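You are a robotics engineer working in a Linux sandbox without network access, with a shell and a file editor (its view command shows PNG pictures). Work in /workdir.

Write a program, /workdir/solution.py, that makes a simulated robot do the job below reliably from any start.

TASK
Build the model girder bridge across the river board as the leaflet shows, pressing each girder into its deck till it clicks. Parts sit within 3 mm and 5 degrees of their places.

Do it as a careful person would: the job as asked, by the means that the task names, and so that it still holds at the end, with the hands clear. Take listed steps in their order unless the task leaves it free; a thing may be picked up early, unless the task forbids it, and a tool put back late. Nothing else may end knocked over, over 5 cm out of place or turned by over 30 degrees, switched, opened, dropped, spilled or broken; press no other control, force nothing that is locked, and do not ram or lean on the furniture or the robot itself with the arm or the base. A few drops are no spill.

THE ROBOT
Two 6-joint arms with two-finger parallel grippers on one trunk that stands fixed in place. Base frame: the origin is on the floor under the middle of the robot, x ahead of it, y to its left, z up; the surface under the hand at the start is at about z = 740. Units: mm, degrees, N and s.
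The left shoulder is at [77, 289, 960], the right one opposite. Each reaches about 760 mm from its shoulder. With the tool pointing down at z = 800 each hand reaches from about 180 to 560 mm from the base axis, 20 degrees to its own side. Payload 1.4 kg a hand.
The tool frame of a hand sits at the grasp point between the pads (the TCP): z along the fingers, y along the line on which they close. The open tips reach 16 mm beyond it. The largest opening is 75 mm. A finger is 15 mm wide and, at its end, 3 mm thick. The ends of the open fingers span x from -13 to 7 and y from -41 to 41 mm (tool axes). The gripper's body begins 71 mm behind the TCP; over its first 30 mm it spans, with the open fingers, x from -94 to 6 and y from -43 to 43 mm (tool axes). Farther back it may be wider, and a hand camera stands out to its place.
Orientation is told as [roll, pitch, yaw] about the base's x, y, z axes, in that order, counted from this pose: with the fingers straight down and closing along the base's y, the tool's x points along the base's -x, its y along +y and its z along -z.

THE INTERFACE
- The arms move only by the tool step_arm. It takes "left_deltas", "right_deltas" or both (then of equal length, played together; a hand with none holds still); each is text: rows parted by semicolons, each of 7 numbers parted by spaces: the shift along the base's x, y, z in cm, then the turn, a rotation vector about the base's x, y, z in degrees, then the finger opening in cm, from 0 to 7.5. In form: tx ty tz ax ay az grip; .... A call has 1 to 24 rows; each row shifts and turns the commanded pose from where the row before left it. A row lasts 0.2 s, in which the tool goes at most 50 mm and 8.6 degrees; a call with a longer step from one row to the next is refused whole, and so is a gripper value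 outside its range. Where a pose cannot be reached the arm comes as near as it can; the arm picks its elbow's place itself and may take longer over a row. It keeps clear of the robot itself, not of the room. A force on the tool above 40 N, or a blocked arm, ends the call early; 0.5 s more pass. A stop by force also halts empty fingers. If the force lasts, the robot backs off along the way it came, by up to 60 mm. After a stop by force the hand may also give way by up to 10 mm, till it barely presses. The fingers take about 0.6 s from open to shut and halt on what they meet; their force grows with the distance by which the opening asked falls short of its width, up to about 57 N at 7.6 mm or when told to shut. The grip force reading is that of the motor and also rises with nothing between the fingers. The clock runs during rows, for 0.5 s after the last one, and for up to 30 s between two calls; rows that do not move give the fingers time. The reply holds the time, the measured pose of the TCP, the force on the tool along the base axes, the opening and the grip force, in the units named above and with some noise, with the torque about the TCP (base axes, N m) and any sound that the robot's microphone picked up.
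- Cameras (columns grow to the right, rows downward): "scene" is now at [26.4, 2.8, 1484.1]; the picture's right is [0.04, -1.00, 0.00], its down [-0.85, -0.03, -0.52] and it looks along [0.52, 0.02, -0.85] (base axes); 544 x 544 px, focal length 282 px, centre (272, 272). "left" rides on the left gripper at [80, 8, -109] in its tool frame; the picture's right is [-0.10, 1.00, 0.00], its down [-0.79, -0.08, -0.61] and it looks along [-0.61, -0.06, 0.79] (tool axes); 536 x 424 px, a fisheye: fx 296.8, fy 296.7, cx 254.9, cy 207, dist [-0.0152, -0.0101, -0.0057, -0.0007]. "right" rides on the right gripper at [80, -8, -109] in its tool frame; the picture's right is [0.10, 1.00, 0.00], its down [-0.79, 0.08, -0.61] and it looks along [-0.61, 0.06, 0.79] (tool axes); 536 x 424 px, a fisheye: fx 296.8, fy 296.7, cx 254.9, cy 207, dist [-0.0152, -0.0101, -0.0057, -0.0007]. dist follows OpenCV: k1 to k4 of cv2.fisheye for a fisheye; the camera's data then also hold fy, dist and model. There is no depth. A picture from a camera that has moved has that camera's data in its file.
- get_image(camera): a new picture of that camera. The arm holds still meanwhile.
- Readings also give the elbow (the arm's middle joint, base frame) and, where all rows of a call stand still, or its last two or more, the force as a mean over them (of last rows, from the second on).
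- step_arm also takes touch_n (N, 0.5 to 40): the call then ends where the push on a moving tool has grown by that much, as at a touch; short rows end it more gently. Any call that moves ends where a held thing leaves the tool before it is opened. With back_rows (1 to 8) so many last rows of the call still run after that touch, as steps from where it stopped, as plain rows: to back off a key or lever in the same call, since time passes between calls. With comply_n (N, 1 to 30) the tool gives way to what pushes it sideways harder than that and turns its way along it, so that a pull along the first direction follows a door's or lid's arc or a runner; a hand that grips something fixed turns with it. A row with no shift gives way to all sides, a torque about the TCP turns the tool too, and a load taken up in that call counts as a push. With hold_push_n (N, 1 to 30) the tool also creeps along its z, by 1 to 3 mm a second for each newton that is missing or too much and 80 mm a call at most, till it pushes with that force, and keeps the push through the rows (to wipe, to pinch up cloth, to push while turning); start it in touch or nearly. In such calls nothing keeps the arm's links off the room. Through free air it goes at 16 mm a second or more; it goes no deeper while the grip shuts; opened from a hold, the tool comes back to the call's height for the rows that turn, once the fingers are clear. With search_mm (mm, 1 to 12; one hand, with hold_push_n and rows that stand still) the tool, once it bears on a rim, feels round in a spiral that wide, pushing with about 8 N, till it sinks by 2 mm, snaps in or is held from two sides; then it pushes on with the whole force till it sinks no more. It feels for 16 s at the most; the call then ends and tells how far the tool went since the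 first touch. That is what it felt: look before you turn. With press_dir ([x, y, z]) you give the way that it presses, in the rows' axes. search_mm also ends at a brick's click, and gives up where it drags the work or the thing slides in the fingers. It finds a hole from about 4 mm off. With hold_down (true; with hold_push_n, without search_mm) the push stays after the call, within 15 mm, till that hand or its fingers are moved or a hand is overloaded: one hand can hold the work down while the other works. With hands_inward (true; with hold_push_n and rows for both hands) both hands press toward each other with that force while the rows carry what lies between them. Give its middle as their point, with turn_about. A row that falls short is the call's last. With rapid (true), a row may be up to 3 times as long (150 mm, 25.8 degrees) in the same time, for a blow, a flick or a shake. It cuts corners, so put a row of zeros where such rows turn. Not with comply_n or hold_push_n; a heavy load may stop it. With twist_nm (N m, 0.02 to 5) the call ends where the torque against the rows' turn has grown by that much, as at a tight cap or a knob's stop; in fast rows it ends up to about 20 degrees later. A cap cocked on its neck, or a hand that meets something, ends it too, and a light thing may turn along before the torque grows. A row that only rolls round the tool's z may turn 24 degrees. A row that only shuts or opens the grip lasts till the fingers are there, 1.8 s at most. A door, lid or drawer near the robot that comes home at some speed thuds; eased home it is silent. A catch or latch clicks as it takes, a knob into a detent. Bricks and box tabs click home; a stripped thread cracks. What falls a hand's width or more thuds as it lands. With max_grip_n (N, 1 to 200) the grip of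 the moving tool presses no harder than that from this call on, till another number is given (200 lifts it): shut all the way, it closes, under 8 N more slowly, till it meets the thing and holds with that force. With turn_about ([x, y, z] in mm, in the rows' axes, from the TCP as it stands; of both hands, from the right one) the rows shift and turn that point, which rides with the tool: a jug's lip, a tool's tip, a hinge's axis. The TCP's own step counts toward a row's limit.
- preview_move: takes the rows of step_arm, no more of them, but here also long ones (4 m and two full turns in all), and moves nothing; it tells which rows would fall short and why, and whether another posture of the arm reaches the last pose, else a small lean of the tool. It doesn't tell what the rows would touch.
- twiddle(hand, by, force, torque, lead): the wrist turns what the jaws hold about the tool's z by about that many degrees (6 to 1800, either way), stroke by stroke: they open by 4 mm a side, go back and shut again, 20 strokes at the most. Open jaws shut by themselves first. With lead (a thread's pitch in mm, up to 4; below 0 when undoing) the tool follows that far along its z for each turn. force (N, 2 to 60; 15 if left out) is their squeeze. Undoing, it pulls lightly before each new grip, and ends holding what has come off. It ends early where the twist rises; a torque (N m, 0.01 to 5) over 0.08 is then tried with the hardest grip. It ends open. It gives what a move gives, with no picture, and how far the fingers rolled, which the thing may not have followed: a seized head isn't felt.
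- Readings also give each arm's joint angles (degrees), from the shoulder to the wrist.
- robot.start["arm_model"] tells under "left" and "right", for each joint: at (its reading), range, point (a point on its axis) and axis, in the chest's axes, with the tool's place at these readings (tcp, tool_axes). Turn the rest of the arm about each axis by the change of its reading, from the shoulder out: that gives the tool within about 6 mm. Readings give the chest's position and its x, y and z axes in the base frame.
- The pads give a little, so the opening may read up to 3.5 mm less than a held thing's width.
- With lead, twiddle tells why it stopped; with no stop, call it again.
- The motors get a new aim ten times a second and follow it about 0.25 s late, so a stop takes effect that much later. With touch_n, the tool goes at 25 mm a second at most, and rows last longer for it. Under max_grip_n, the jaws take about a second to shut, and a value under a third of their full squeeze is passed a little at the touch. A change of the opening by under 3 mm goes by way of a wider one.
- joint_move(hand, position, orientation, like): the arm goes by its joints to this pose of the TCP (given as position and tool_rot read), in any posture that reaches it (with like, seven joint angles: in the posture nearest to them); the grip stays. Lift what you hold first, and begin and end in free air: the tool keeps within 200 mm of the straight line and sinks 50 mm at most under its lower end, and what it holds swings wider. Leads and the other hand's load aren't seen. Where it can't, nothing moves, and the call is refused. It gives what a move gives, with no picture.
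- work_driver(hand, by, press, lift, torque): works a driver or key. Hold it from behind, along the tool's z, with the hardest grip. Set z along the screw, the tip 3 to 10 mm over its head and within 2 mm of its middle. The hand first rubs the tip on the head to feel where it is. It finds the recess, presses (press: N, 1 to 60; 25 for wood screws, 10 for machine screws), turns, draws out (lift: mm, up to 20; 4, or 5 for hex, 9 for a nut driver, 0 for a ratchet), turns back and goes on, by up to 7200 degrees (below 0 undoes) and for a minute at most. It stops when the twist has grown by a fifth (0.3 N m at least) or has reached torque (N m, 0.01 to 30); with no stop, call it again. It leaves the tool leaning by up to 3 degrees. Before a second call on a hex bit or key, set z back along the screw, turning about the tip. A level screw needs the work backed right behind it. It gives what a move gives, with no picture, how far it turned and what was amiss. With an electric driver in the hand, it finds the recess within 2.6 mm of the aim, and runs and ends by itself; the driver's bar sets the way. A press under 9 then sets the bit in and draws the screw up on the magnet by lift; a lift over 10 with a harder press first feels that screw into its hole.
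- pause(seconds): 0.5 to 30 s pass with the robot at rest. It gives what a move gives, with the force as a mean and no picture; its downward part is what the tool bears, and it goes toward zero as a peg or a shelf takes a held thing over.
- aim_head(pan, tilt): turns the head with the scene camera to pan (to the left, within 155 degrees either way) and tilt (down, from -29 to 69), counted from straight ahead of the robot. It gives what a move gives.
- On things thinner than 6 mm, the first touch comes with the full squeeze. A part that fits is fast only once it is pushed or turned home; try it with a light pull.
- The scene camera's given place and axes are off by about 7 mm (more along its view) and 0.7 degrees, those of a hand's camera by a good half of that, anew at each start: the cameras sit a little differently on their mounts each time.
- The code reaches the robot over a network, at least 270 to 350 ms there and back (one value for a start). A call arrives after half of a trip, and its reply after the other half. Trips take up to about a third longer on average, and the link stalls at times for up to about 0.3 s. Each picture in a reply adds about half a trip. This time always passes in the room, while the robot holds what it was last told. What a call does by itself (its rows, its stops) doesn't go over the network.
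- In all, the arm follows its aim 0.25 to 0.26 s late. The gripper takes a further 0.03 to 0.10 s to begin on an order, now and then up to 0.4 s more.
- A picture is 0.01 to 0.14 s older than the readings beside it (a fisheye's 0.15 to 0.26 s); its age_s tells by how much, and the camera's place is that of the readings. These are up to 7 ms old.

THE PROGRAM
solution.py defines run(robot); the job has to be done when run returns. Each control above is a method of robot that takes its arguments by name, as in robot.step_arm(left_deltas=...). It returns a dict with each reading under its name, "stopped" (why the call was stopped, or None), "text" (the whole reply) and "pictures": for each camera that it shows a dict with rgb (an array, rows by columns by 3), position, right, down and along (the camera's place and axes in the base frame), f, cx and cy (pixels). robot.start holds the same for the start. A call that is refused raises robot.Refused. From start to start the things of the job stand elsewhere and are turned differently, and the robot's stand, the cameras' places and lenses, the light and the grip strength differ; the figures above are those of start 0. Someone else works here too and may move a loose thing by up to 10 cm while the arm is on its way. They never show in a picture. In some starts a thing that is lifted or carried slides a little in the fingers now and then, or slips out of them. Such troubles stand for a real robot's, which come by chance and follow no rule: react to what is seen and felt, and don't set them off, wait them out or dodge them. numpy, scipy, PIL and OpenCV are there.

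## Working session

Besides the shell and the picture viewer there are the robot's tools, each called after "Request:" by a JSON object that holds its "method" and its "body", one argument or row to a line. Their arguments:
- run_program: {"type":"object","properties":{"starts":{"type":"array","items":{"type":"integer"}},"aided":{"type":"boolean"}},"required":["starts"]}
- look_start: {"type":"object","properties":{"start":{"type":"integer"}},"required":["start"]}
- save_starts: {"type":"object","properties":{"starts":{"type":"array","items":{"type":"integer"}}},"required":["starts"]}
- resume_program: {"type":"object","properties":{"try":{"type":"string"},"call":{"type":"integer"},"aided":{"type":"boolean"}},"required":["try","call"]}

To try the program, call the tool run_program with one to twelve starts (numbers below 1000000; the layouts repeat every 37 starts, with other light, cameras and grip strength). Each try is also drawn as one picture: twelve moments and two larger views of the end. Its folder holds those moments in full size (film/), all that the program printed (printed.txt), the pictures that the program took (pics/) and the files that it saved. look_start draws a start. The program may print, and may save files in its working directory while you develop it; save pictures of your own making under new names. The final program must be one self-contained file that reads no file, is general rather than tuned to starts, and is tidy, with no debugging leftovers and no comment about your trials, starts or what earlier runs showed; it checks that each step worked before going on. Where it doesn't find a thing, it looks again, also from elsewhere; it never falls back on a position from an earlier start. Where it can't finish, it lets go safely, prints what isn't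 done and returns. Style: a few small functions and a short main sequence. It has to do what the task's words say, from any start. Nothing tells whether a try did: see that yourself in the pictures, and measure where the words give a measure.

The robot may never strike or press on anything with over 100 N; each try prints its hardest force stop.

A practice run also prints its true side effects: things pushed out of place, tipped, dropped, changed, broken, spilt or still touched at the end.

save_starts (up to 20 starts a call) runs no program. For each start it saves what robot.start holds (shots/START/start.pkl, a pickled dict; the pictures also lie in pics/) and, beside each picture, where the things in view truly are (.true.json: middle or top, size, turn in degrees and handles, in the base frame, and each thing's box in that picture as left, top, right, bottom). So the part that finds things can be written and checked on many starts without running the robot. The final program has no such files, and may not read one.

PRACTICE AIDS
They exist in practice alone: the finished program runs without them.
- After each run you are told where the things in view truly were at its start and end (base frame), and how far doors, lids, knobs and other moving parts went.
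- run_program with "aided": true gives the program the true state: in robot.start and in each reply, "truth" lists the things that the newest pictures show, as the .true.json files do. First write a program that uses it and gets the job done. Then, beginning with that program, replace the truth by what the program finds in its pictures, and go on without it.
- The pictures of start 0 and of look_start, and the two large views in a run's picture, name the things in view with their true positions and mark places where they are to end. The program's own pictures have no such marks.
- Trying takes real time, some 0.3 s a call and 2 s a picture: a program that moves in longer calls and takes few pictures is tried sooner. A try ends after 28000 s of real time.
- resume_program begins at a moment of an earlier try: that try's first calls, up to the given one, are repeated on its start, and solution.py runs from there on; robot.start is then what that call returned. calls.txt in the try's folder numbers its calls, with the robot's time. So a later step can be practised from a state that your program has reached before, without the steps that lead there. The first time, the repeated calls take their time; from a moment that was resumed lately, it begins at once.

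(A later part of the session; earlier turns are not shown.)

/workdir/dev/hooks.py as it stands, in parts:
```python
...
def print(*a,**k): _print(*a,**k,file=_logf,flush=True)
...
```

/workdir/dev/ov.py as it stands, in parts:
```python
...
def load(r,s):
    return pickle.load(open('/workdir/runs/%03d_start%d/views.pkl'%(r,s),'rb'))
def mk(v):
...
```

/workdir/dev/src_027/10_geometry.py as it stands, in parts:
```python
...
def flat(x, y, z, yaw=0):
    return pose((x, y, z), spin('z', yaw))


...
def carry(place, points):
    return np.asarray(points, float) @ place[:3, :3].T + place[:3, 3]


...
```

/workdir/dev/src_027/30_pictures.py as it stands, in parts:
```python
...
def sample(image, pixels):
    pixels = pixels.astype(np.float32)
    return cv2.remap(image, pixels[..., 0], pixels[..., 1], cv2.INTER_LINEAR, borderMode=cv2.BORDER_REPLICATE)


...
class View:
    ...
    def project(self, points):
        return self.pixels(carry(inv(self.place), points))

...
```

```bash
cd /workdir; cat dev/hooks.py; cat dev/bd.py dev/m.py dev/st.py dev/all.sh
```

```text
# ================= dev hooks
import pickle as _pk, time as _time, os as _os
np.set_printoptions(precision=2,suppress=True,linewidth=200,formatter={'float':lambda v:('%.1f'%v).replace('-0.0','0').replace('.0','')})
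class D: steps=[]; truth={}; calls=0; n=0; views=[]; t=0; view=None; cheat=False; site=None; t0=_time.process_time(); log=[]; draw=True
NAMES={'river board':'river board','rack':'girder board','abutment':'stone abutment','footing':'pointed pier footing','pier':'stone pier','deck':'bridge deck','girder':'lattice girder','bracing':'top bracing'}
_logf=open('log.txt','w'); _print=print
def print(*a,**k): _print(*a,**k,file=_logf,flush=True)
class Spy:
    def __init__(s,robot): s.r=robot; s.start=robot.start; s.Refused=robot.Refused
    def __getattr__(s,name):
        def call(**k):
            r=getattr(s.r,name)(**k); D.calls+=1; D.t=r.get('t',D.t)
            if r.get('truth'): D.truth=r['truth']
            if r.get('stopped'): print('   STOP',D.calls,r['stopped'])
            extra=[l for l in r['text'].split('\n') if not l.startswith(('t:','left_','right_','chest','head','taken','left joints','right joints','stops so far','every row','stopped in'))]
            if name=='step_arm': D.steps.append((D.calls,k,{a:b for a,b in r.items() if a not in('pictures','text','truth')}))
            if extra: print('   TEXT',D.calls,extra)
            return r
        return call
def true_poses(name):
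    out=[]
    for t in D.truth:
        if t['name']==NAMES[name]:
            out.append(flat(*t['centre'][:2],t['foot_top_z'][0],t['yaw']+90))
    return out
def overlay(view):
    site=D.site; im=cv2.resize(np.clip(view.lens['rgb']*min(2.,200/np.percentile(view.lens['rgb'],95)),0,255).astype('u1'),None,fx=2,fy=2,interpolation=cv2.INTER_CUBIC)
    for pts,col in getattr(view,'marks',[]):
        for u,v in pts:
            cv2.circle(im,(int((u*2+.5)*8),int((v*2+.5)*8)),7,col,-1,cv2.LINE_AA,3)
    cv2.putText(im,'%d %s'%(view.no,getattr(view,'said','')),(5,im.shape[0]-8),0,.6,(255,255,0),2)
    cv2.imwrite('o%03d.jpg'%view.no,im[...,::-1],[1,85])
_vinit=View.__init__
def _init(s,picture,camera,covers=()):
    _vinit(s,picture,camera,covers); s.no=D.calls; s.marks=[]; s.said=''
    if not D.calls: s.no=900+D.n; D.n+=1
    s.rec=dict(no=s.no,picture=picture,place=s.place,local=camera.local,tint=camera.tint,truth=D.truth,fits=[],arm=getattr(camera.parent,'name',None),joints=getattr(camera.parent,'joints',None),width=getattr(camera.parent,'width',None))
    D.views.append(s.rec)
View.__init__=_init
_match=World.match
def _m(s,view,bodies,least=.4):
    q=_match(s,view,bodies,least); D.log.append('%.2f/%d'%(s.support.mean(),q)); return q
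World.match=_m
def terr(part):
    P=part.pose(); best=None
    for t in D.truth:
        if t['name']==NAMES[part.name]:
            c=carry(P,np.mean([np.min([s.low for s in part.solids],0),np.max([s.high for s in part.solids],0)],0)); d=c-t['centre']
            if best is None or norm(d)<norm(best[:3]): best=np.r_[d,(yaw_of(P)-t['yaw'])%180-90].round(1)
    return best
_choose=choose
def choose(site,view,b,options,least):
    D.log=[]; before=inv(view.camera.pose())@b.pose(); C=view.camera.pose()
    ok=_choose(site,view,b,options,least); view.place=view.camera.pose(); after=inv(view.place)@b.pose()
    print('  #%d %s %s %s d%s err%s'%(view.no,b.name,'ok' if ok else 'NO',' '.join(D.log),gap(C@before,C@after).round(1),terr(b) if ok else ''))
    bodies=b.group(); view.rec['place']=view.place; view.rec['fits'].append((b.name,ok,[(x.name,x.pose()) for x in bodies])); view.rec['bodies']=[(x.name,x.pose()) for x in dict.fromkeys(site.bodies()+[b]*ok)]
    if D.draw:
        for x in bodies if ok or b.known else []: view.marks.append((view.project(view.outline(x,list(dict.fromkeys(site.bodies()+bodies)))[0]),(0,255,0) if ok else (255,0,255)))
        view.said+=' %s%s'%(b.name[:5],'' if ok else '?'); overlay(view)
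    return ok
_move=Arm.move
def _mv(s,tool,*a,**k):
    c=D.calls; r=_move(s,tool,*a,**k); print('  move',s.name,D.calls,'calls',D.calls-c,'miss',gap(s.pose(),tool).round(1),'F',s.force,'q3 %.0f'%s.joints[2]); return r
Arm.move=_mv
_swing=Arm.swing
def _sw(s,tool,*a,**k):
    r=_swing(s,tool,*a,**k); print('  swing',s.name,D.calls,'at',tool[:3,3],'miss',gap(s.pose(),tool),'q',s.joints.round(0)); return r
Arm.swing=_sw
_sinit=Site.__init__
def _si(s,robot): _sinit(s,robot); D.site=s
Site.__init__=_si
_run=run
def run(robot):
    robot=Spy(robot); _pk.dump(robot.start,open('start.pkl','wb'))
    try: (globals().get('trial') or _run)(robot)
    except Exception as e:
        import traceback; print(traceback.format_exc()); _print('ENDED',repr(e)[:150])
    finally:
        for v in D.views: v['picture']=dict(v['picture'],rgb=cv2.imencode('.jpg',v['picture']['rgb'],[1,96])[1])
        _pk.dump(D.views,open('views.pkl','wb')); _pk.dump(D.steps,open('steps.pkl','wb')); _print('calls',D.calls,'t',D.t,'cpu %.0f'%(_time.process_time()-D.t0))
        if D.site:
            for a in D.site.arms: print(a.name,gap(a.foot,a.parent.pose()),a.local,gap(a.bracket,a.camera.local))

_install=install
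def install(site,name,base,seat):
    print('== install',name,seat[:3,3],'call',D.calls,'t',D.t,'cpu %.0f'%(_time.process_time()-D.t0)); return _install(site,name,base,seat)

class Abort(Exception): pass
_recover=recover; D.troubles=0
def recover(site):
    D.troubles+=1
    print('   TRUTH',[(t['centre'],t['yaw'],t['tilt']) for t in D.truth if t['name']==NAMES[site.part.name]])
    if D.troubles>7 or D.calls>1400: raise Abort('too many troubles')
    _recover(site)
    print('   TRUTH',[(t['centre'],t['yaw'],t['tilt']) for t in D.truth if t['name']==NAMES[site.part.name]])
_search=search; D.lost=0
def search(site,parts):
    _search(site,parts)
    if not all(p.known for p in parts):
        D.lost+=1; print('   LOST',[p.name for p in parts if not p.known])
        if D.lost>1: raise Abort('not found')

_cheapest=cheapest
def cheapest(site,part,costs):
    arm,g=_cheapest(site,part,costs); G=part.kind.grasps[g]
    print('  take',part.name,arm.name,g,costs.min().round(1),carry(G,PAD),*(part.pose()@G)[:3,:3].T[[0,2]]); return arm,g
_miss=Landing.miss
def _ms(s,eyes):
    m=_miss(s,eyes); print('   miss',D.calls,m,s.arm.force); return m
Landing.miss=_ms
_settle=Landing.settle
def _st(s,n):
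    r=_settle(s,n); print('   settle',n,r,s.aim); return r
Landing.settle=_st
_drag=drag
def drag(site,arm,board,goal):
    c=D.calls; _drag(site,arm,board,goal); print('   dragged',board.name,'goal %.0f'%goal,board.pose()[:3,3],'yaw %.1f'%yaw_of(board.pose()),'calls',D.calls-c,arm.rest-arm.joints,arm.force,arm.pose()[:3,3])
_withdraw=withdraw
def withdraw(site):
    import sys
    if sys.exc_info()[0] is None: _withdraw(site)
    _print('troubles',D.troubles,'seated',sum(p.seated for ps in site.parts.values() for p in ps))
from ov import *
r=int(sys.argv[1])
for d in sorted(glob.glob('/workdir/runs/%03d_start*'%r)):
    s=int(d.split('start')[1]); V=load(r,s); out=[]
    for name in 'deck board','river board','girder board','masonry board':
        T=[np.r_[t['centre'][:2],t['yaw']] for v in V for t in v['truth'] if t['name']==name]
        if T: T=np.array(T); out.append('%s %s end%s least%.0f'%(name[:5],T[0],T[-1]-T[0],(T-T[0])[:,0].min()))
    print(s,*out,sep=' | ')
import sys,cv2,numpy as np,glob
a=sys.argv[1].split('.'); run=glob.glob('/workdir/runs/%03d_start%s'%(int(a[0]),a[1] if len(a)>1 else '*'))[0]; ns=[int(a) for a in sys.argv[2:]]
cols=1 if len(ns)==1 else 2 if len(ns)<=4 else 3
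w={1:1072,2:800,3:600}[cols]; h=w*424//536
ims=[cv2.resize(cv2.imread('%s/o%03d.jpg'%(run,n)),(w,h),interpolation=cv2.INTER_AREA) for n in ns]
while len(ims)%cols: ims.append(ims[0]*0)
cv2.imwrite('/workdir/v/a.png',np.vstack([np.hstack(ims[i:i+cols]) for i in range(0,len(ims),cols)]))
import sys,pickle,glob,numpy as np
np.set_printoptions(precision=2,suppress=True,linewidth=200)
a=sys.argv[1].split('.'); run=glob.glob('/workdir/runs/%03d_start%s'%(int(a[0]),a[1]))[0]
for n,k,r in pickle.load(open(run+'/steps.pkl','rb')):
    if int(sys.argv[2])<=n<=int(sys.argv[3]):
        s='left' if 'left_deltas' in k else 'right'; rows=np.array([x.split() for x in k[s+'_deltas'].split(';')],float)
        print(n,s[0],len(rows),'cmd',(rows.sum(0)[:6]*(10,10,10,1,1,1)).round(1),'g%.0f'%(rows[-1,6]*10),'|',r[s+'_position'],r[s+'_tool_rot'],'w',r[s+'_grip_width'],'F',r[s+'_ft_force'],'T',r[s+'_ft_torque'])
#!/bin/bash
cd /workdir/dev; export OMP_NUM_THREADS=1 OPENBLAS_NUM_THREADS=1
L=${@:-$(seq 0 36)}; i=0; A=; B=
for n in $L; do if [ $((i%2)) = 0 ]; then A="$A $n"; else B="$B $n"; fi; i=$((i+1)); done
python dry.py $A > dry_a.txt 2>&1 & python dry.py $B > dry_b.txt 2>&1; wait
cat dry_a.txt dry_b.txt | uniq > dry.txt; cat dry.txt
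```

```bash
cd /workdir/dev; python bd.py 27; cat ov.py | head -60; cat dry.py; ls ../shots | head -50 | tr '\n' ' '
```

```text
1 | deck  [435.  30. -90.] end[-47.  -3.   3.] least-47 | river [635.  35. -84.] end[-30.  -3.  -2.] least-92 | girde [ 564. -329.  -98.] end[-28.  -1.  -1.] least-91 | mason [545. 370. -90.] end[0. 0. 0.] least0
17 | deck  [382. -19. -92.] end[-3.  0.  0.] least-3 | river [591. -12. -90.] end[-39.   1.  -1.] least-53 | girde [ 523. -409.  -82.] end[-40.   1.  -1.] least-55 | mason [495. 320. -90.] end[0. 0. 0.] least0
24 | deck  [435.  30. -90.] end[-55.   1.  -1.] least-55 | river [626.  29.  89.] end[-35.  -2.   0.] least-91 | girde [ 569. -357.  -85.] end[-31.   2.   1.] least-99 | mason [545. 370. -90.] end[0. 0. 0.] least0
26 | deck  [392. 126. -85.] end[-35.   0.  -3.] least-35 | river [584. 139. -89.] end[-33.  -3.   2.] least-72 | girde [ 522. -237. -105.] end[-42.   1.  -1.] least-55 | mason [512. 470. -90.] end[0. 0. 0.] least0
3 | deck  [385. -70. -90.] end[-8.  0. -1.] least-8 | river [579. -77. -92.] end[-28.   3.   1.] least-47 | girde [ 523. -451.  -85.] end[-42.   8.   0.] least-53 | mason [491. 285. -83.] end[0. 0. 0.] least0
5 | deck  [385. -20. -90.] end[-1.  0.  0.] least-1 | river [594. -20. -92.] end[-41.  -4.   1.] least-51 | girde [ 528. -374.  -91.] end[-37.  -7.   0.] least-54 | mason [495. 320. -90.] end[0. 0. 0.] least0
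8 | deck  [385.  77. -89.] end[-2.  0.  1.] least-2 | river [597.  74. -87.] end[-42.  -5.   0.] least-57 | girde [ 522. -307. -107.] end[-41.   0.   0.] least-58 | mason [500. 416. -86.] end[0. 0. 0.] least0
9 | deck  [435. -70. -90.] end[-57.   2.  -2.] least-57 | river [647. -81. -93.] end[-29.   0.   1.] least-115 | girde [ 560. -454. -101.] end[-32.  -5.   1.] least-116 | mason [545. 270. -90.] end[0. 0. 0.] least0
"""offline views"""
from tp import *
import glob,collections
class Fix:
    parent=None
    def __init__(s,place,local,tint): s.p=place; s.local=local; s.tint=tint
    def pose(s): return s.p
class B:
    def __init__(s,name,P,solids): s.name=name; s.P=P; s.solids=solids; s.parent=None; s.points,s.steps=EP(name,solids)
    def pose(s): return s.P
_ep={}
def EP(name,solids):
    if name not in _ep: _ep[name]=edge_points(solids,2.5)
    return _ep[name]
LINKS_=link_shapes()
def load(r,s):
    return pickle.load(open('/workdir/runs/%03d_start%d/views.pkl'%(r,s),'rb'))
def mk(v):
    pic=dict(v['picture'],rgb=cv2.imdecode(v['picture']['rgb'],1) if v['picture']['rgb'].ndim<3 else v['picture']['rgb'])
    cam=Fix(v['place'],v['local'],v['tint'])
    view=View(pic,cam,hand_shape(round(v['width']))[:12] if v['width'] is not None else ())
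    bodies=[];nl=0;nh=0
    for k,P in v['bodies']:
        if k=='hand': sol=hand_shape(round(v['width']) if ['right','left'][nh]==v['arm'] else 60); nh+=1
        elif k=='link': sol=LINKS_[nl%2]; nl+=1
        else: sol=KIT[k].solids
        bodies.append(B(k,P,sol))
    return view,bodies
def support(view,body,bodies):
    pts,nr,paint=view.outline(body,bodies)
    if len(pts)<15: return pts,paint,np.zeros(len(pts))
    off,st=view.edges(pts,nr,paint,2)
    tot=(st*np.exp(-.5*(off/.6)**2)).sum(1)
    return pts,paint,tot/(tot+.15)
MN=list(MATERIALS)
"""Kinematic dry run of the whole program on a layout: perfect arm, perfect sight."""
from tp import *
import core,os
class Bot:
    class Refused(Exception): pass
    def __init__(s,n):
        s.start=pickle.load(open(f'/workdir/shots/{n}/start.pkl','rb')); s.calls=0; s.nrows=0
        s.P={a:pose(s.start[a+'_position'],spin('xyz',s.start[a+'_tool_rot'])@DOWN) for a in('left','right')}; s.w={'left':75,'right':75}
    def reply(s):
        r={'text':'','stopped':None}
        for a,P in s.P.items():
            r[a+'_position']=P[:3,3]; r[a+'_tool_rot']=Rotation.from_matrix(P[:3,:3]@DOWN).as_euler('xyz',degrees=True); r[a+'_grip_width']=s.w[a]; r[a+'_ft_force']=[0,0,0]
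        return r
    def preview_move(s,**k): return {'text':''}
    def aim_head(s,**k): pass
    def step_arm(s,**k):
        a='left' if 'left_deltas' in k else 'right'; s.calls+=1
        rows=np.array([r.split() for r in k[a+'_deltas'].split(';')],float); assert len(rows)<=24
        for r in rows:
            assert norm(r[:3])<=5 and norm(r[3:6])<=8.6,r
            s.P[a]=pose(s.P[a][:3,3]+10*r[:3],Rotation.from_rotvec(r[3:6],degrees=True).as_matrix()@s.P[a][:3,:3]); s.nrows+=1
        s.w[a]=10*r[6] or s.shut[a]
        return s.reply()
    shut={}
def say(*a): OUT.append(' '.join(str(x) for x in a))
def dry(n,dx=0):
    global OUT; OUT=[]; t0=time.process_time()
    bot=Bot(n); site=Site(bot); th=truth(n); true={}
    for name,parts in site.parts.items():
        for p,t in zip(parts,[t for t in th if t['name']==NAMES[name]]):
            true[p]=flat(*t['centre'][:2],max(t['foot_top_z'][0],740),(t['yaw']+180)%180-90)
            if name=='abutment': true[p]=flat(*t['centre'][:2],max(t['foot_top_z'][0],740),t['yaw']-90)
            if t['tilt']>60: true[p]=flat(*t['centre'][:2],760,t['yaw']-90)@pose(turn=spin('x',90-180*(int(os.environ.get('SEED',0))%2)))@pose((0,0,-33))
    rng=np.random.default_rng(n+1000*int(os.environ.get('SEED',0)))
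    if os.environ.get('SEED'):
        for arm in site.arms: arm.local=arm.local+np.r_[rng.normal(size=6)*(1.5,1.5,1.5,2,2,2),np.zeros(12)]; arm.parent.correct(rng.normal(size=6)*(4,4,4,.8,.8,.8))
    db=[t for t in th if t['name']=='deck board']; edge=[db[0]['centre'][0]+80 if db else true[site.parts['bracing'][0]][0,3]+123]
    river=site.river; river.local=true[river]; river.known=True; river.home=river.pose(); site.leaflet.local=pose(river.pose()[:3,3])
    core.look=lambda arm:None; core.see=lambda *a:True
    def find(site,view,part,middle,radius):
        if part.known: return True
        if part in true: part.attach(None,0,true[part]); return True
    core.find=find
    def search(site,parts):
        for p in parts:
            if not p.known:
                if p not in true: say('unseen',p.name); true[p]=flat(river.home[0,3]-100,river.home[1,3]+560,740)
                p.known=find(site,None,p,0,0); gaze_at(site,p)
    core.search=search
    def cheapest(site,part,costs):
        arm,g=_cheapest(site,part,costs); bot.shut[arm.name]=part.kind.widths[g]; say(part.name[:3],arm.name[0].upper()+'%.0f'%costs.min())
        if arm.other.held:
            r=hand_room(np.array([backed(part.pose()@part.kind.grasps[g],w) for w in (0,25,50)]),part.kind.openings[g],[arm.other.hand,*arm.other.links]).min()
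            say('(h%.0f)'%r if r<14 else '(h)')
        return arm,g
    core.cheapest=cheapest
    def drag(site,arm,board,goal):
        d=goal-board.pose()[0,3]; tool=pose((d,0,0))@arm.pose(); m=arm.margin(tool); arm.slide(tool); board.local=pose((d,0,0))@board.local; say('drag%+.0f'%d+('(margin %.0f!)'%m if m<2 else ''))
        if board is river and goal-75<edge[0]:
            for p in site.parts['deck']+site.parts['bracing']:
                if p in true: true[p]=pose((goal-75-edge[0],0,0))@true[p]
            edge[0]=goal-75
        if board is river:
            for p in site.parts['deck']:
                if p in true: true[p]=pose((min(0,goal-75-carry(true[p],p.points)[:,0].max()),0,0))@true[p]
    core.drag=drag
    def settle(s,attempt):
        s.hover(s.depth+1.5); s.arm.move(s.tool(0)); s.part.clicked=s.part.name=='girder'
        m=gap(s.arm.pose(),s.tool(0))
        if norm(m)>1: say('SEATMISS',m)
        return True
    Landing.settle=settle
    def swing(s,*tools):
        _swing(s,*tools)
        m=gap(s.pose(),tools[0])
        if norm(m)>2: say('MISS',m)
    Arm.swing=swing
    def passes(s,way):
        l=s.lack(way)
        if l>10:
            tools=s.parent.pose()@np.array([chain(*j+s.local[:6])[-1] for j in way]); load=carry(s.held.local,s.held.points[::3]) if s.held else np.zeros((1,3))
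            R=np.array([[hand_room(tools,max(s.width,s.opening),[b]),clearance(load_points(tools,load),[b])] for b in s.obstacles()]); k=np.unravel_index(R.argmin(),R.shape)
            say('[LACK%.0f'%l,s.name[0],sys._getframe(3).f_code.co_name,s.obstacles()[k[0]].name,'HL'[k[1]],'room%.0f'%R.min(),'@%d/%d]'%(k[2],len(way)))
        return True
    Arm.passes=passes
    if os.environ.get('WHY'):
        def brief(k,c):
            out=[]
            for p in np.unique(carry_pads(k).round(0),axis=0):
                for flip in (0,1):
                    m=(norm(carry_pads(k)-p,axis=1)<1)&(c<np.inf)&(FL(k)==flip)
                    if m.any(): out.append('%s%s:'%(p.astype(int),'+-'[flip])+','.join('%.0f(%.0f)'%(LEAN(k)[g],c[g]) for g in np.flatnonzero(m)))
            return ''.join('\n          '+o for o in out)
        def carry_pads(k): return (k.grasps@np.r_[PAD,1])[:,:3]
        def FL(k): return (k.grasps[:,:3,1]@(1,.7,.3)<0).astype(int)
        def LEAN(k): return np.degrees(np.arctan2(k.grasps[:,2,0],-k.grasps[:,2,2]))
        def install(site,name,base,seat):
            def ch(site,part,costs):
                if costs.min()>float(os.environ['WHY']): raise Trouble('x')
                return cheapest(site,part,costs)
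            core.cheapest=ch
            try: _install(site,name,base,seat)
            except Trouble:
                ps=[p for p in site.parts[name] if p.known and not p.seated]; k=ps[0].kind
                seats=np.array([base.pose()@seat@flat(0,0,0,t) for t in k.turns]); c=hold_costs(site,ps[0],seats)+np.where(k.firm,0,np.inf)
                say('\n  >>',name,'seat',seats[0][:3,3],yaw_of(seats[0]).round())
                for a in (0,1):
                    say('\n     seat arm',a,brief(k,c[a,0]))
                    for p in ps: say('\n     pick arm',a,p.pose()[:3,3],yaw_of(p.pose()).round(),brief(k,hold_costs(site,p,p.pose()[None])[a,0]))
                print(n,*OUT); os._exit(0)
        core.install=install
    core.print=lambda t:say('\n   !!',t)
    try:
        for arm in site.arms: park(arm)
        build(site); inspect(site)
    except Trouble as e: say('\n   FAILED',e)
    print(n,'x%.0f'%river.home[0,3],*OUT,'| rows',bot.nrows,'cpu %.0f'%(time.process_time()-t0),flush=True)
_install=core.install; _cheapest=core.cheapest; _swing=Arm.swing
for n in sys.argv[1:]: dry(int(n))
0 1 10 11 12 13 14 15 16 17 18 19 2 20 21 22 23 24 25 26 27 28 29 3 30 31 32 33 34 35 36 37 38 39 4 5 6 7 8 9 
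```

```bash
cd /workdir; python - <<'E'
import json,glob
for s in (9,24,1,21,0):
    fs=glob.glob(f'shots/{s}/pics/*scene*.true.json')
    if not fs: print(s,'none'); continue
    T=json.load(open(fs[0]))
    T=T['things'] if isinstance(T,dict) and 'things' in T else T
    print(s)
    for t in T:
        if 'board' in t['name'] or 'deck' in t['name'] or 'bracing' in t['name'] or 'leaf' in t['name']: print('  ',{k:v for k,v in t.items() if k not in('box',)})
E
```

```text
9
   {'name': 'river board', 'centre': [647.0, -81.0, 755.0], 'size': [460.0, 150.0, 30.0], 'yaw': -93.0, 'tilt': 0, 'foot_top_z': [740.0, 770.0]}
   {'name': 'top bracing', 'centre': [392.0, -145.0, 757.0], 'size': [100.0, 58.0, 8.0], 'yaw': -90.0, 'tilt': 0, 'foot_top_z': [753.0, 761.0]}
   {'name': 'top bracing', 'centre': [392.0, 5.0, 757.0], 'size': [100.0, 58.0, 8.0], 'yaw': -90.0, 'tilt': 0, 'foot_top_z': [753.0, 761.0]}
   {'name': 'bridge deck', 'centre': [478.0, -178.0, 760.0], 'size': [183.0, 58.0, 15.0], 'yaw': -90.0, 'tilt': 0, 'foot_top_z': [753.0, 768.0]}
   {'name': 'bridge deck', 'centre': [478.0, 38.0, 760.0], 'size': [183.0, 58.0, 15.0], 'yaw': -90.0, 'tilt': 0, 'foot_top_z': [753.0, 768.0]}
   {'name': 'deck board', 'centre': [435.0, -70.0, 746.0], 'size': [420.0, 160.0, 13.0], 'yaw': -90.0, 'tilt': 0, 'foot_top_z': [740.0, 753.0]}
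   {'name': 'masonry board', 'centre': [545.0, 270.0, 743.0], 'size': [160.0, 235.0, 6.0], 'yaw': -90.0, 'tilt': 0, 'foot_top_z': [740.0, 746.0]}
   {'name': 'girder board', 'centre': [560.0, -454.0, 750.0], 'size': [190.0, 200.0, 21.0], 'yaw': -101.0, 'tilt': 0, 'foot_top_z': [740.0, 761.0]}
24
   {'name': 'river board', 'centre': [626.0, 29.0, 755.0], 'size': [460.0, 150.0, 30.0], 'yaw': 89.0, 'tilt': 0, 'foot_top_z': [740.0, 770.0]}
   {'name': 'top bracing', 'centre': [392.0, -45.0, 757.0], 'size': [100.0, 58.0, 8.0], 'yaw': -90.0, 'tilt': 0, 'foot_top_z': [753.0, 761.0]}
   {'name': 'top bracing', 'centre': [392.0, 105.0, 757.0], 'size': [100.0, 58.0, 8.0], 'yaw': -90.0, 'tilt': 0, 'foot_top_z': [753.0, 761.0]}
   {'name': 'bridge deck', 'centre': [478.0, -78.0, 760.0], 'size': [183.0, 58.0, 15.0], 'yaw': -90.0, 'tilt': 0, 'foot_top_z': [753.0, 768.0]}
   {'name': 'bridge deck', 'centre': [478.0, 138.0, 760.0], 'size': [183.0, 58.0, 15.0], 'yaw': -90.0, 'tilt': 0, 'foot_top_z': [753.0, 768.0]}
   {'name': 'deck board', 'centre': [435.0, 30.0, 746.0], 'size': [420.0, 160.0, 13.0], 'yaw': -90.0, 'tilt': 0, 'foot_top_z': [740.0, 753.0]}
   {'name': 'masonry board', 'centre': [545.0, 370.0, 743.0], 'size': [160.0, 235.0, 6.0], 'yaw': -90.0, 'tilt': 0, 'foot_top_z': [740.0, 746.0]}
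   {'name': 'girder board', 'centre': [569.0, -357.0, 750.0], 'size': [190.0, 200.0, 21.0], 'yaw': -85.0, 'tilt': 0, 'foot_top_z': [740.0, 761.0]}
1
   {'name': 'river board', 'centre': [635.0, 35.0, 755.0], 'size': [460.0, 150.0, 30.0], 'yaw': -84.0, 'tilt': 0, 'foot_top_z': [740.0, 770.0]}
   {'name': 'top bracing', 'centre': [392.0, -45.0, 757.0], 'size': [100.0, 58.0, 8.0], 'yaw': -90.0, 'tilt': 0, 'foot_top_z': [753.0, 761.0]}
   {'name': 'top bracing', 'centre': [392.0, 105.0, 757.0], 'size': [100.0, 58.0, 8.0], 'yaw': -90.0, 'tilt': 0, 'foot_top_z': [753.0, 761.0]}
   {'name': 'bridge deck', 'centre': [478.0, -78.0, 760.0], 'size': [183.0, 58.0, 15.0], 'yaw': -90.0, 'tilt': 0, 'foot_top_z': [753.0, 768.0]}
   {'name': 'bridge deck', 'centre': [478.0, 138.0, 760.0], 'size': [183.0, 58.0, 15.0], 'yaw': -90.0, 'tilt': 0, 'foot_top_z': [753.0, 768.0]}
   {'name': 'deck board', 'centre': [435.0, 30.0, 746.0], 'size': [420.0, 160.0, 13.0], 'yaw': -90.0, 'tilt': 0, 'foot_top_z': [740.0, 753.0]}
   {'name': 'masonry board', 'centre': [545.0, 370.0, 743.0], 'size': [160.0, 235.0, 6.0], 'yaw': -90.0, 'tilt': 0, 'foot_top_z': [740.0, 746.0]}
   {'name': 'girder board', 'centre': [564.0, -329.0, 750.0], 'size': [190.0, 200.0, 21.0], 'yaw': -98.0, 'tilt': 0, 'foot_top_z': [740.0, 761.0]}
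21
   {'name': 'river board', 'centre': [638.0, 34.0, 755.0], 'size': [460.0, 150.0, 30.0], 'yaw': -91.0, 'tilt': 0, 'foot_top_z': [740.0, 770.0]}
   {'name': 'top bracing', 'centre': [406.0, -39.0, 757.0], 'size': [100.0, 58.0, 8.0], 'yaw': -93.0, 'tilt': 0, 'foot_top_z': [753.0, 761.0]}
   {'name': 'top bracing', 'centre': [413.0, 110.0, 757.0], 'size': [100.0, 58.0, 8.0], 'yaw': -93.0, 'tilt': 0, 'foot_top_z': [753.0, 761.0]}
   {'name': 'bridge deck', 'centre': [490.0, -76.0, 760.0], 'size': [183.0, 58.0, 15.0], 'yaw': -93.0, 'tilt': 0, 'foot_top_z': [753.0, 768.0]}
   {'name': 'bridge deck', 'centre': [500.0, 139.0, 760.0], 'size': [183.0, 58.0, 15.0], 'yaw': -93.0, 'tilt': 0, 'foot_top_z': [753.0, 768.0]}
   {'name': 'masonry board', 'centre': [545.0, 370.0, 743.0], 'size': [160.0, 235.0, 6.0], 'yaw': -90.0, 'tilt': 0, 'foot_top_z': [740.0, 746.0]}
   {'name': 'girder board', 'centre': [565.0, -332.0, 750.0], 'size': [190.0, 200.0, 21.0], 'yaw': -90.0, 'tilt': 0, 'foot_top_z': [740.0, 761.0]}
0
   {'name': 'river board', 'centre': [565.0, 21.0, 755.0], 'size': [460.0, 150.0, 30.0], 'yaw': -91.0, 'tilt': 0, 'foot_top_z': [740.0, 770.0]}
   {'name': 'top bracing', 'centre': [342.0, -45.0, 757.0], 'size': [100.0, 58.0, 8.0], 'yaw': -90.0, 'tilt': 0, 'foot_top_z': [753.0, 761.0]}
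   {'name': 'top bracing', 'centre': [342.0, 105.0, 757.0], 'size': [100.0, 58.0, 8.0], 'yaw': -90.0, 'tilt': 0, 'foot_top_z': [753.0, 761.0]}
   {'name': 'bridge deck', 'centre': [428.0, -78.0, 760.0], 'size': [183.0, 58.0, 15.0], 'yaw': -90.0, 'tilt': 0, 'foot_top_z': [753.0, 768.0]}
   {'name': 'bridge deck', 'centre': [428.0, 138.0, 760.0], 'size': [183.0, 58.0, 15.0], 'yaw': -90.0, 'tilt': 0, 'foot_top_z': [753.0, 768.0]}
   {'name': 'deck board', 'centre': [385.0, 30.0, 746.0], 'size': [420.0, 160.0, 13.0], 'yaw': -90.0, 'tilt': 0, 'foot_top_z': [740.0, 753.0]}
   {'name': 'girder board', 'centre': [518.0, -373.0, 750.0], 'size': [190.0, 200.0, 21.0], 'yaw': -76.0, 'tilt': 0, 'foot_top_z': [740.0, 761.0]}
   {'name': 'masonry board', 'centre': [498.0, 360.0, 743.0], 'size': [160.0, 235.0, 6.0], 'yaw': -92.0, 'tilt': 0, 'foot_top_z': [740.0, 746.0]}
```

```bash
cd /workdir/dev; cat tp.py | head -40; python - <<'E'
from ov import *
V=load(27,9)
for v in V:
    if any(t['name']=='deck board' for t in v['truth']) and v['no']>600:
        P=v['place']; 
        print(v['no'],v['arm'],P[:3,3].round(),P[:3,2].round(2),end=' | ')
E
```

```text
from core import *
import pickle,json,time,sys
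np.set_printoptions(precision=1,suppress=True,linewidth=200)
NAMES={'river board':'river board','rack':'girder board','abutment':'stone abutment','footing':'pointed pier footing','pier':'stone pier','deck':'bridge deck','girder':'lattice girder','bracing':'top bracing'}
def truth(s):
    th={}
    for c in ['scene','left','right']:
        for t in json.load(open(f'/workdir/shots/{s}/pics/000_{c}.true.json'))['things']: th[(t['name'],tuple(t['centre']))]=t
    return list(th.values())
class Fake:
    def __init__(s,n): s.start=pickle.load(open(f'/workdir/shots/{n}/start.pkl','rb'))
import core
KIT=kit(); core.kit=lambda:KIT
def site_of(n):
    site=Site(Fake(n)); th=truth(n)
    for name,parts in site.parts.items():
        for p,t in zip(parts,[t for t in th if t['name']==NAMES[name]]):
            p.local=flat(*t['centre'][:2],max(t['foot_top_z'][0],740),(t['yaw']+180)%180-90); p.known=True
    site.leaflet.local=pose(site.river.pose()[:3,3]); return site,th
SEATS=[('abutment',flat(0,182.6,20)),('abutment',flat(0,-182.6,20,180)),('footing',flat(0,0,20)),('pier',flat(0,0,40)),('deck',flat(0,92.4,76)),('deck',flat(0,-92.4,76)),
 ('girder',flat(23.6,92.4,78)),('girder',flat(23.6,-92.4,78)),('girder',flat(-23.6,92.4,78)),('girder',flat(-23.6,-92.4,78)),('bracing',flat(0,92.4,151)),('bracing',flat(0,-92.4,151))]
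if __name__=='__main__':
  for n in range(37):
    site,th=site_of(n); R=site.river.local.copy(); db=[t for t in th if t['name']=='deck board']
    gapv=(R[0,3]-75-230*abs(np.sin(np.radians(yaw_of(R))))*.9-(db[0]['centre'][0]+80)) if db else -1
    line='%2d river %s yaw %3.0f gap %3.0f |'%(n,R[:2,3].round(),yaw_of(R),gapv)
    for x in (R[0,3],590,570,550):
        if x>R[0,3]: continue
        site.river.local=R.copy(); site.river.local[0,3]=x; out=[]
        for p in sum(site.parts.values(),[]): p.known=p is site.river
        used={k:list(v) for k,v in site.parts.items()}
        for name,seat in SEATS:
            p=used[name].pop(); seats=np.array([seat@flat(0,0,0,t) for t in p.kind.turns])
            c=hold_costs(site,p,site.river.pose()@seats)+np.where(p.kind.firm,0,np.inf)+p.kind.costs
            out.append(c.min()); p.attach(site.river,0,seat); p.known=True
        out=np.array(out); line+=' %d:%s'%(x,'%.0f'%out.max() if out.max()<99 else 'X'+''.join('aAfpdDgGhHbB'[i] for i in np.flatnonzero(out>99)))
    print(line)
605 left [ 327.   78. 1007.] [ 0.9 -0.3 -0. ] | 607 left [ 327.   78. 1006.] [ 0.9 -0.3 -0. ] | 608 right [ 553.  -28. 1055.] [ 0.1  0.  -1. ] | 613 left [ 327.   79. 1006.] [ 0.9 -0.3 -0. ] | 618 left [ 327.   79. 1006.] [ 0.9 -0.3 -0. ] | 624 right [ 355. -149.  816.] [-0.  1. -0.] | 626 right [ 355. -125.  791.] [-0.1  1.  -0. ] | 628 right [ 355. -109.  777.] [-0.1  1.  -0. ] | 632 right [ 354. -108.  804.] [-0.  1. -0.] | 638 left [ 383.   -3. 1006.] [ 0.7 -0.7 -0. ] | 640 left [ 383.   -3. 1005.] [ 0.7 -0.7 -0. ] | 641 right [ 556. -286.  933.] [-0.  1. -0.] | 646 left [ 382.   -3. 1005.] [ 0.7 -0.7 -0. ] | 651 left [ 383.   -3. 1004.] [ 0.7 -0.7 -0. ] | 657 right [ 457. -468.  944.] [-0.   0.3 -0.9] | 660 right [ 455. -479.  918.] [-0.   0.3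 -0.9] | 662 right [ 451. -485.  899.] [-0.   0.3 -0.9] | 666 right [ 462. -488.  897.] [-0.   0.3 -0.9] | 668 right [ 472. -488.  897.] [-0.   0.3 -0.9] | 670 right [ 482. -488.  897.] [-0.   0.3 -0.9] | 672 right [ 492. -489.  897.] [-0.   0.3 -0.9] | 674 right [ 503. -489.  897.] [-0.   0.3 -0.9] | 676 right [ 515. -488.  897.] [-0.   0.3 -0.9] | 682 right [ 427. -156.  923.] [ 0.2  0.6 -0.8] | 684 right [ 435. -155.  894.] [ 0.1  0.6 -0.8] | 686 right [ 440. -156.  870.] [ 0.1  0.6 -0.8] | 689 right [ 445. -155.  872.] [ 0.1  0.6 -0.8] | 691 right [ 446. -156.  871.] [ 0.1  0.6 -0.8] | 693 right [ 447. -156.  871.] [ 0.1  0.6 -0.8] | 695 right [ 448. -156.  871.] [ 0.1  0.6 -0.8] | 697 right [ 448. -156.  871.] [ 0.1  0.6 -0.8] | 699 right [ 449. -156.  871.] [ 0.1  0.6 -0.8] | 701 right [ 449. -156.  871.] [ 0.1  0.6 -0.8] | 703 right [ 450. -157.  872.] [ 0.1  0.6 -0.8] | 705 right [ 453. -156.  873.] [ 0.1  0.6 -0.8] | 707 right [ 456. -156.  874.] [ 0.1  0.6 -0.8] | 709 right [ 459. -157.  875.] [ 0.1  0.6 -0.8] | 711 right [ 462. -156.  875.] [ 0.1  0.6 -0.8] | 713 right [ 463. -156.  875.] [ 0.1  0.6 -0.8] | 715 right [ 464. -157.  875.] [ 0.1  0.6 -0.8] | 717 right [ 465. -157.  875.] [ 0.1  0.6 -0.8] | 719 right [ 467. -157.  875.] [ 0.1  0.6 -0.8] | 721 right [ 468. -156.  875.] [ 0.1  0.6 -0.8] | 723 right [ 471. -156.  875.] [ 0.1  0.6 -0.8] | 725 right [ 473. -156.  875.] [ 0.1  0.6 -0.8] | 727 right [ 475. -157.  875.] [ 0.1  0.6 -0.8] | 729 right [ 478. -156.  875.] [ 0.1  0.6 -0.8] | 731 right [ 481. -157.  875.] [ 0.1  0.6 -0.8] | 733 right [ 484. -157.  875.] [ 0.1  0.6 -0.8] | 735 right [ 486. -157.  875.] [ 0.1  0.6 -0.8] | 744 right [ 417. -309. 1000.] [ 0.5  0.8 -0.4] | 747 right [ 466. -157.  920.] [ 0.2  0.6 -0.8] | 749 right [ 474. -155.  892.]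 [ 0.1  0.6 -0.8] | 751 right [ 480. -156.  870.] [ 0.1  0.6 -0.8] | 754 right [ 484. -156.  870.] [ 0.1  0.6 -0.8] | 756 right [ 485. -155.  871.] [ 0.1  0.6 -0.8] | 758 right [ 486. -156.  870.] [ 0.1  0.6 -0.8] | 760 right [ 487. -155.  871.] [ 0.1  0.6 -0.8] | 762 right [ 487. -156.  871.] [ 0.1  0.6 -0.8] | 764 right [ 488. -156.  871.] [ 0.1  0.6 -0.8] | 766 right [ 489. -156.  871.] [ 0.1  0.6 -0.8] | 768 right [ 491. -156.  872.] [ 0.1  0.6 -0.8] | 770 right [ 495. -156.  873.] [ 0.1  0.6 -0.8] | 772 right [ 500. -156.  874.] [ 0.1  0.6 -0.8] | 774 right [ 504. -156.  874.] [ 0.1  0.6 -0.8] | 776 right [ 507. -155.  874.] [ 0.1  0.6 -0.8] | 778 right [ 517. -156.  873.] [ 0.2  0.6 -0.8] | 784 right [ 400. -198.  919.] [ 0.9  0.3 -0. ] | 787 right [ 433. -244.  997.] [ 0.9  0.2 -0.4] | 793 left [422.  95. 912.] [ 0.8 -0.6 -0. ] | 796 left [426. 148. 953.] [ 0.9 -0.4 -0.2] | 
```

```bash
cd /workdir; python dev/m.py 27.9 689 682 744 657; ls runs/027_start9 | head -20; ls runs/027_start9/film
```

```text
calls.txt
film
film.png
log.txt
o006.jpg
o009.jpg
o012.jpg
o015.jpg
o018.jpg
o023.jpg
o026.jpg
o029.jpg
o032.jpg
o038.jpg
o040.jpg
o043.jpg
o047.jpg
o049.jpg
o051.jpg
o053.jpg
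00_0s.png
01_45s.png
02_91s.png
03_131s.png
04_209s.png
05_334s.png
06_512s.png
07_672s.png
08_832s.png
09_972s.png
10_1201s.png
11_1424s.png
```

View /workdir/v/a.png

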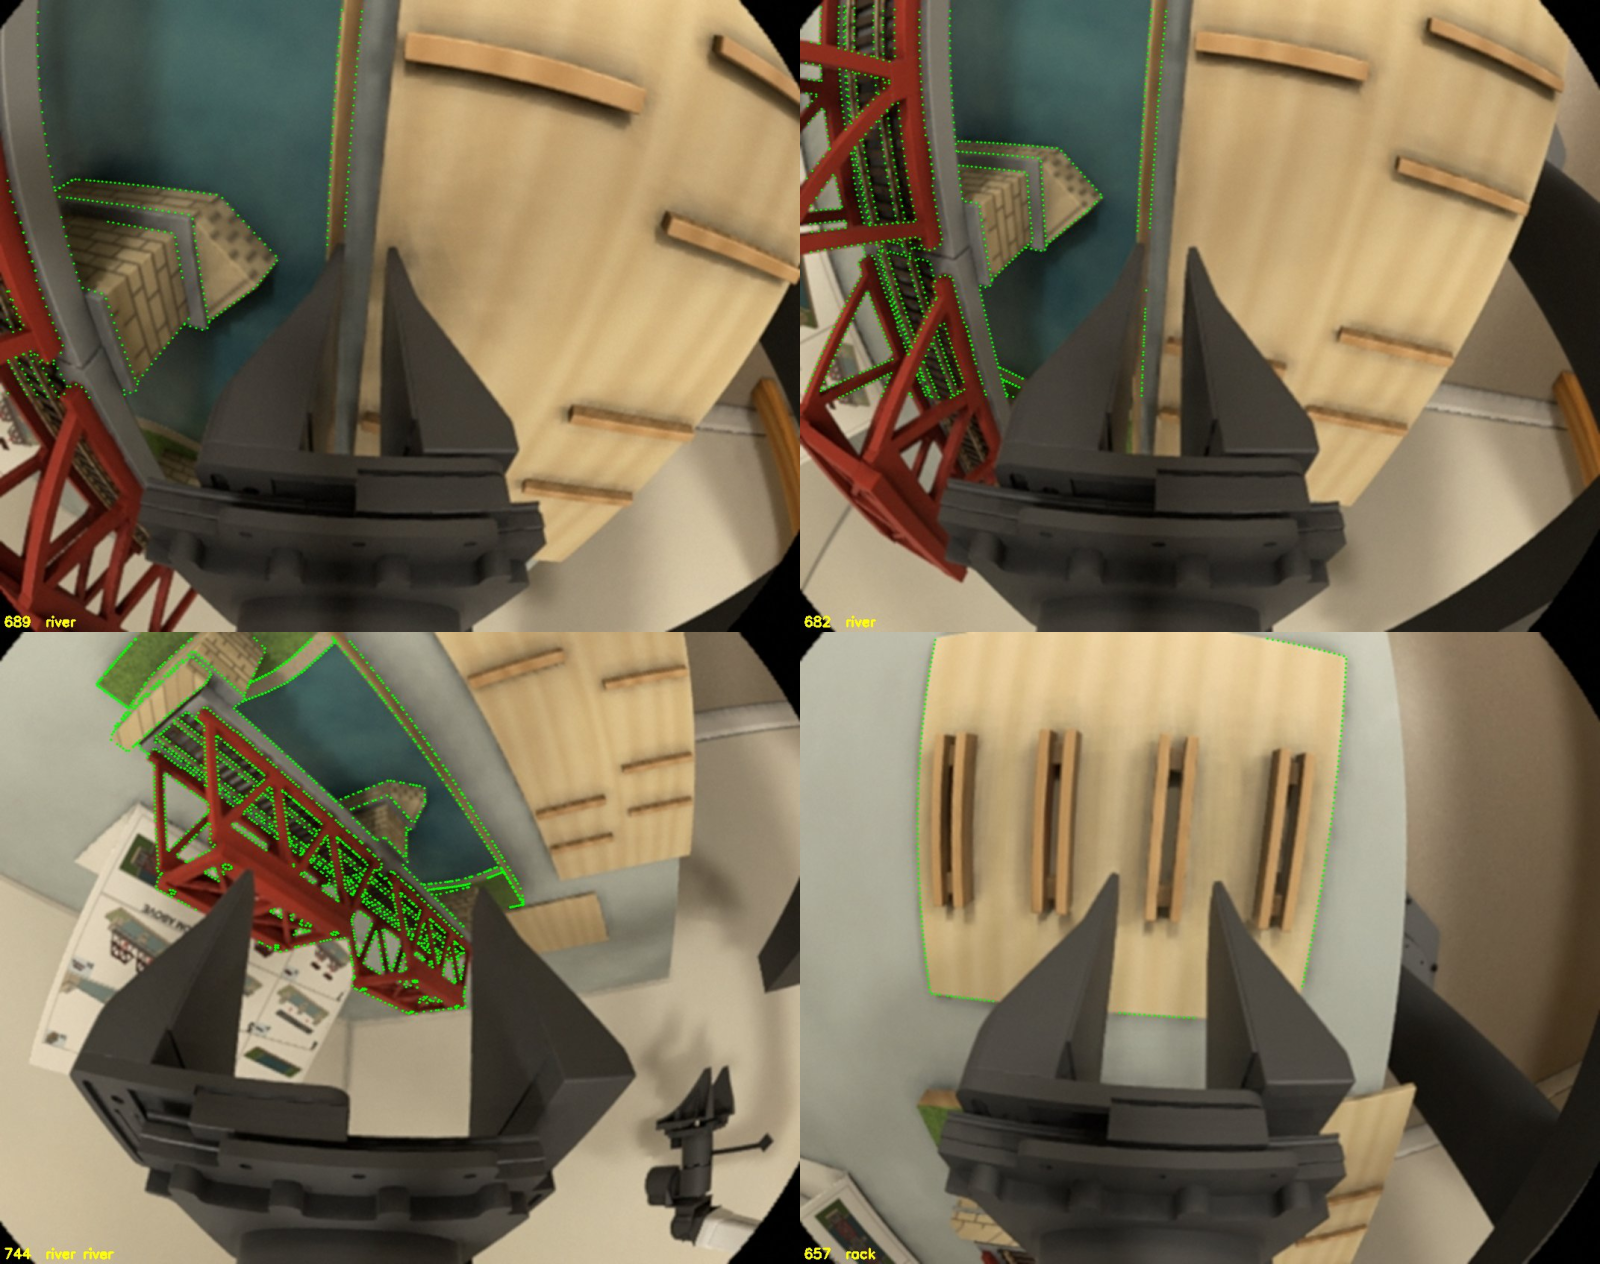

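```bash
cd /workdir/dev; cat > rect.py <<'E'
from ov import *
V={v['no']:v for v in load(27,9)}
ims=[]
for n in 682,744,689:
    v=V[n]; view,bodies=mk(v); t=[t for t in v['truth'] if t['name']=='deck board'][0]; print(t['centre'],t['yaw'])
    P=flat(*t['centre'][:2],740,t['yaw']+90)
    xs,ys=np.meshgrid(np.arange(-100,100,.5),np.arange(230,-230,-.5))
    pts=carry(P,np.stack([xs,ys,xs*0+13],-1))
    im=sample(view.rgb,view.project(pts)); im=np.clip(im,0,255).astype('u1').copy()
    for y in range(-220,221,20): cv2.line(im,(0,(230-y)*2),(12,(230-y)*2),(0,0,255)); cv2.putText(im,str(y),(14,(230-y)*2+4),0,.35,(0,0,255))
    for x in range(-80,81,20): cv2.line(im,((x+100)*2,0),((x+100)*2,920),(0,0,255),1) if x in(-80,0,80) else None
    ims.append(im)
cv2.imwrite('/workdir/v/a.png',np.hstack(ims)[...,::-1])
E
python rect.py
```

```text
[378.0, -68.0, 746.0] -92.0
[378.0, -68.0, 746.0] -92.0
[378.0, -68.0, 746.0] -92.0
```

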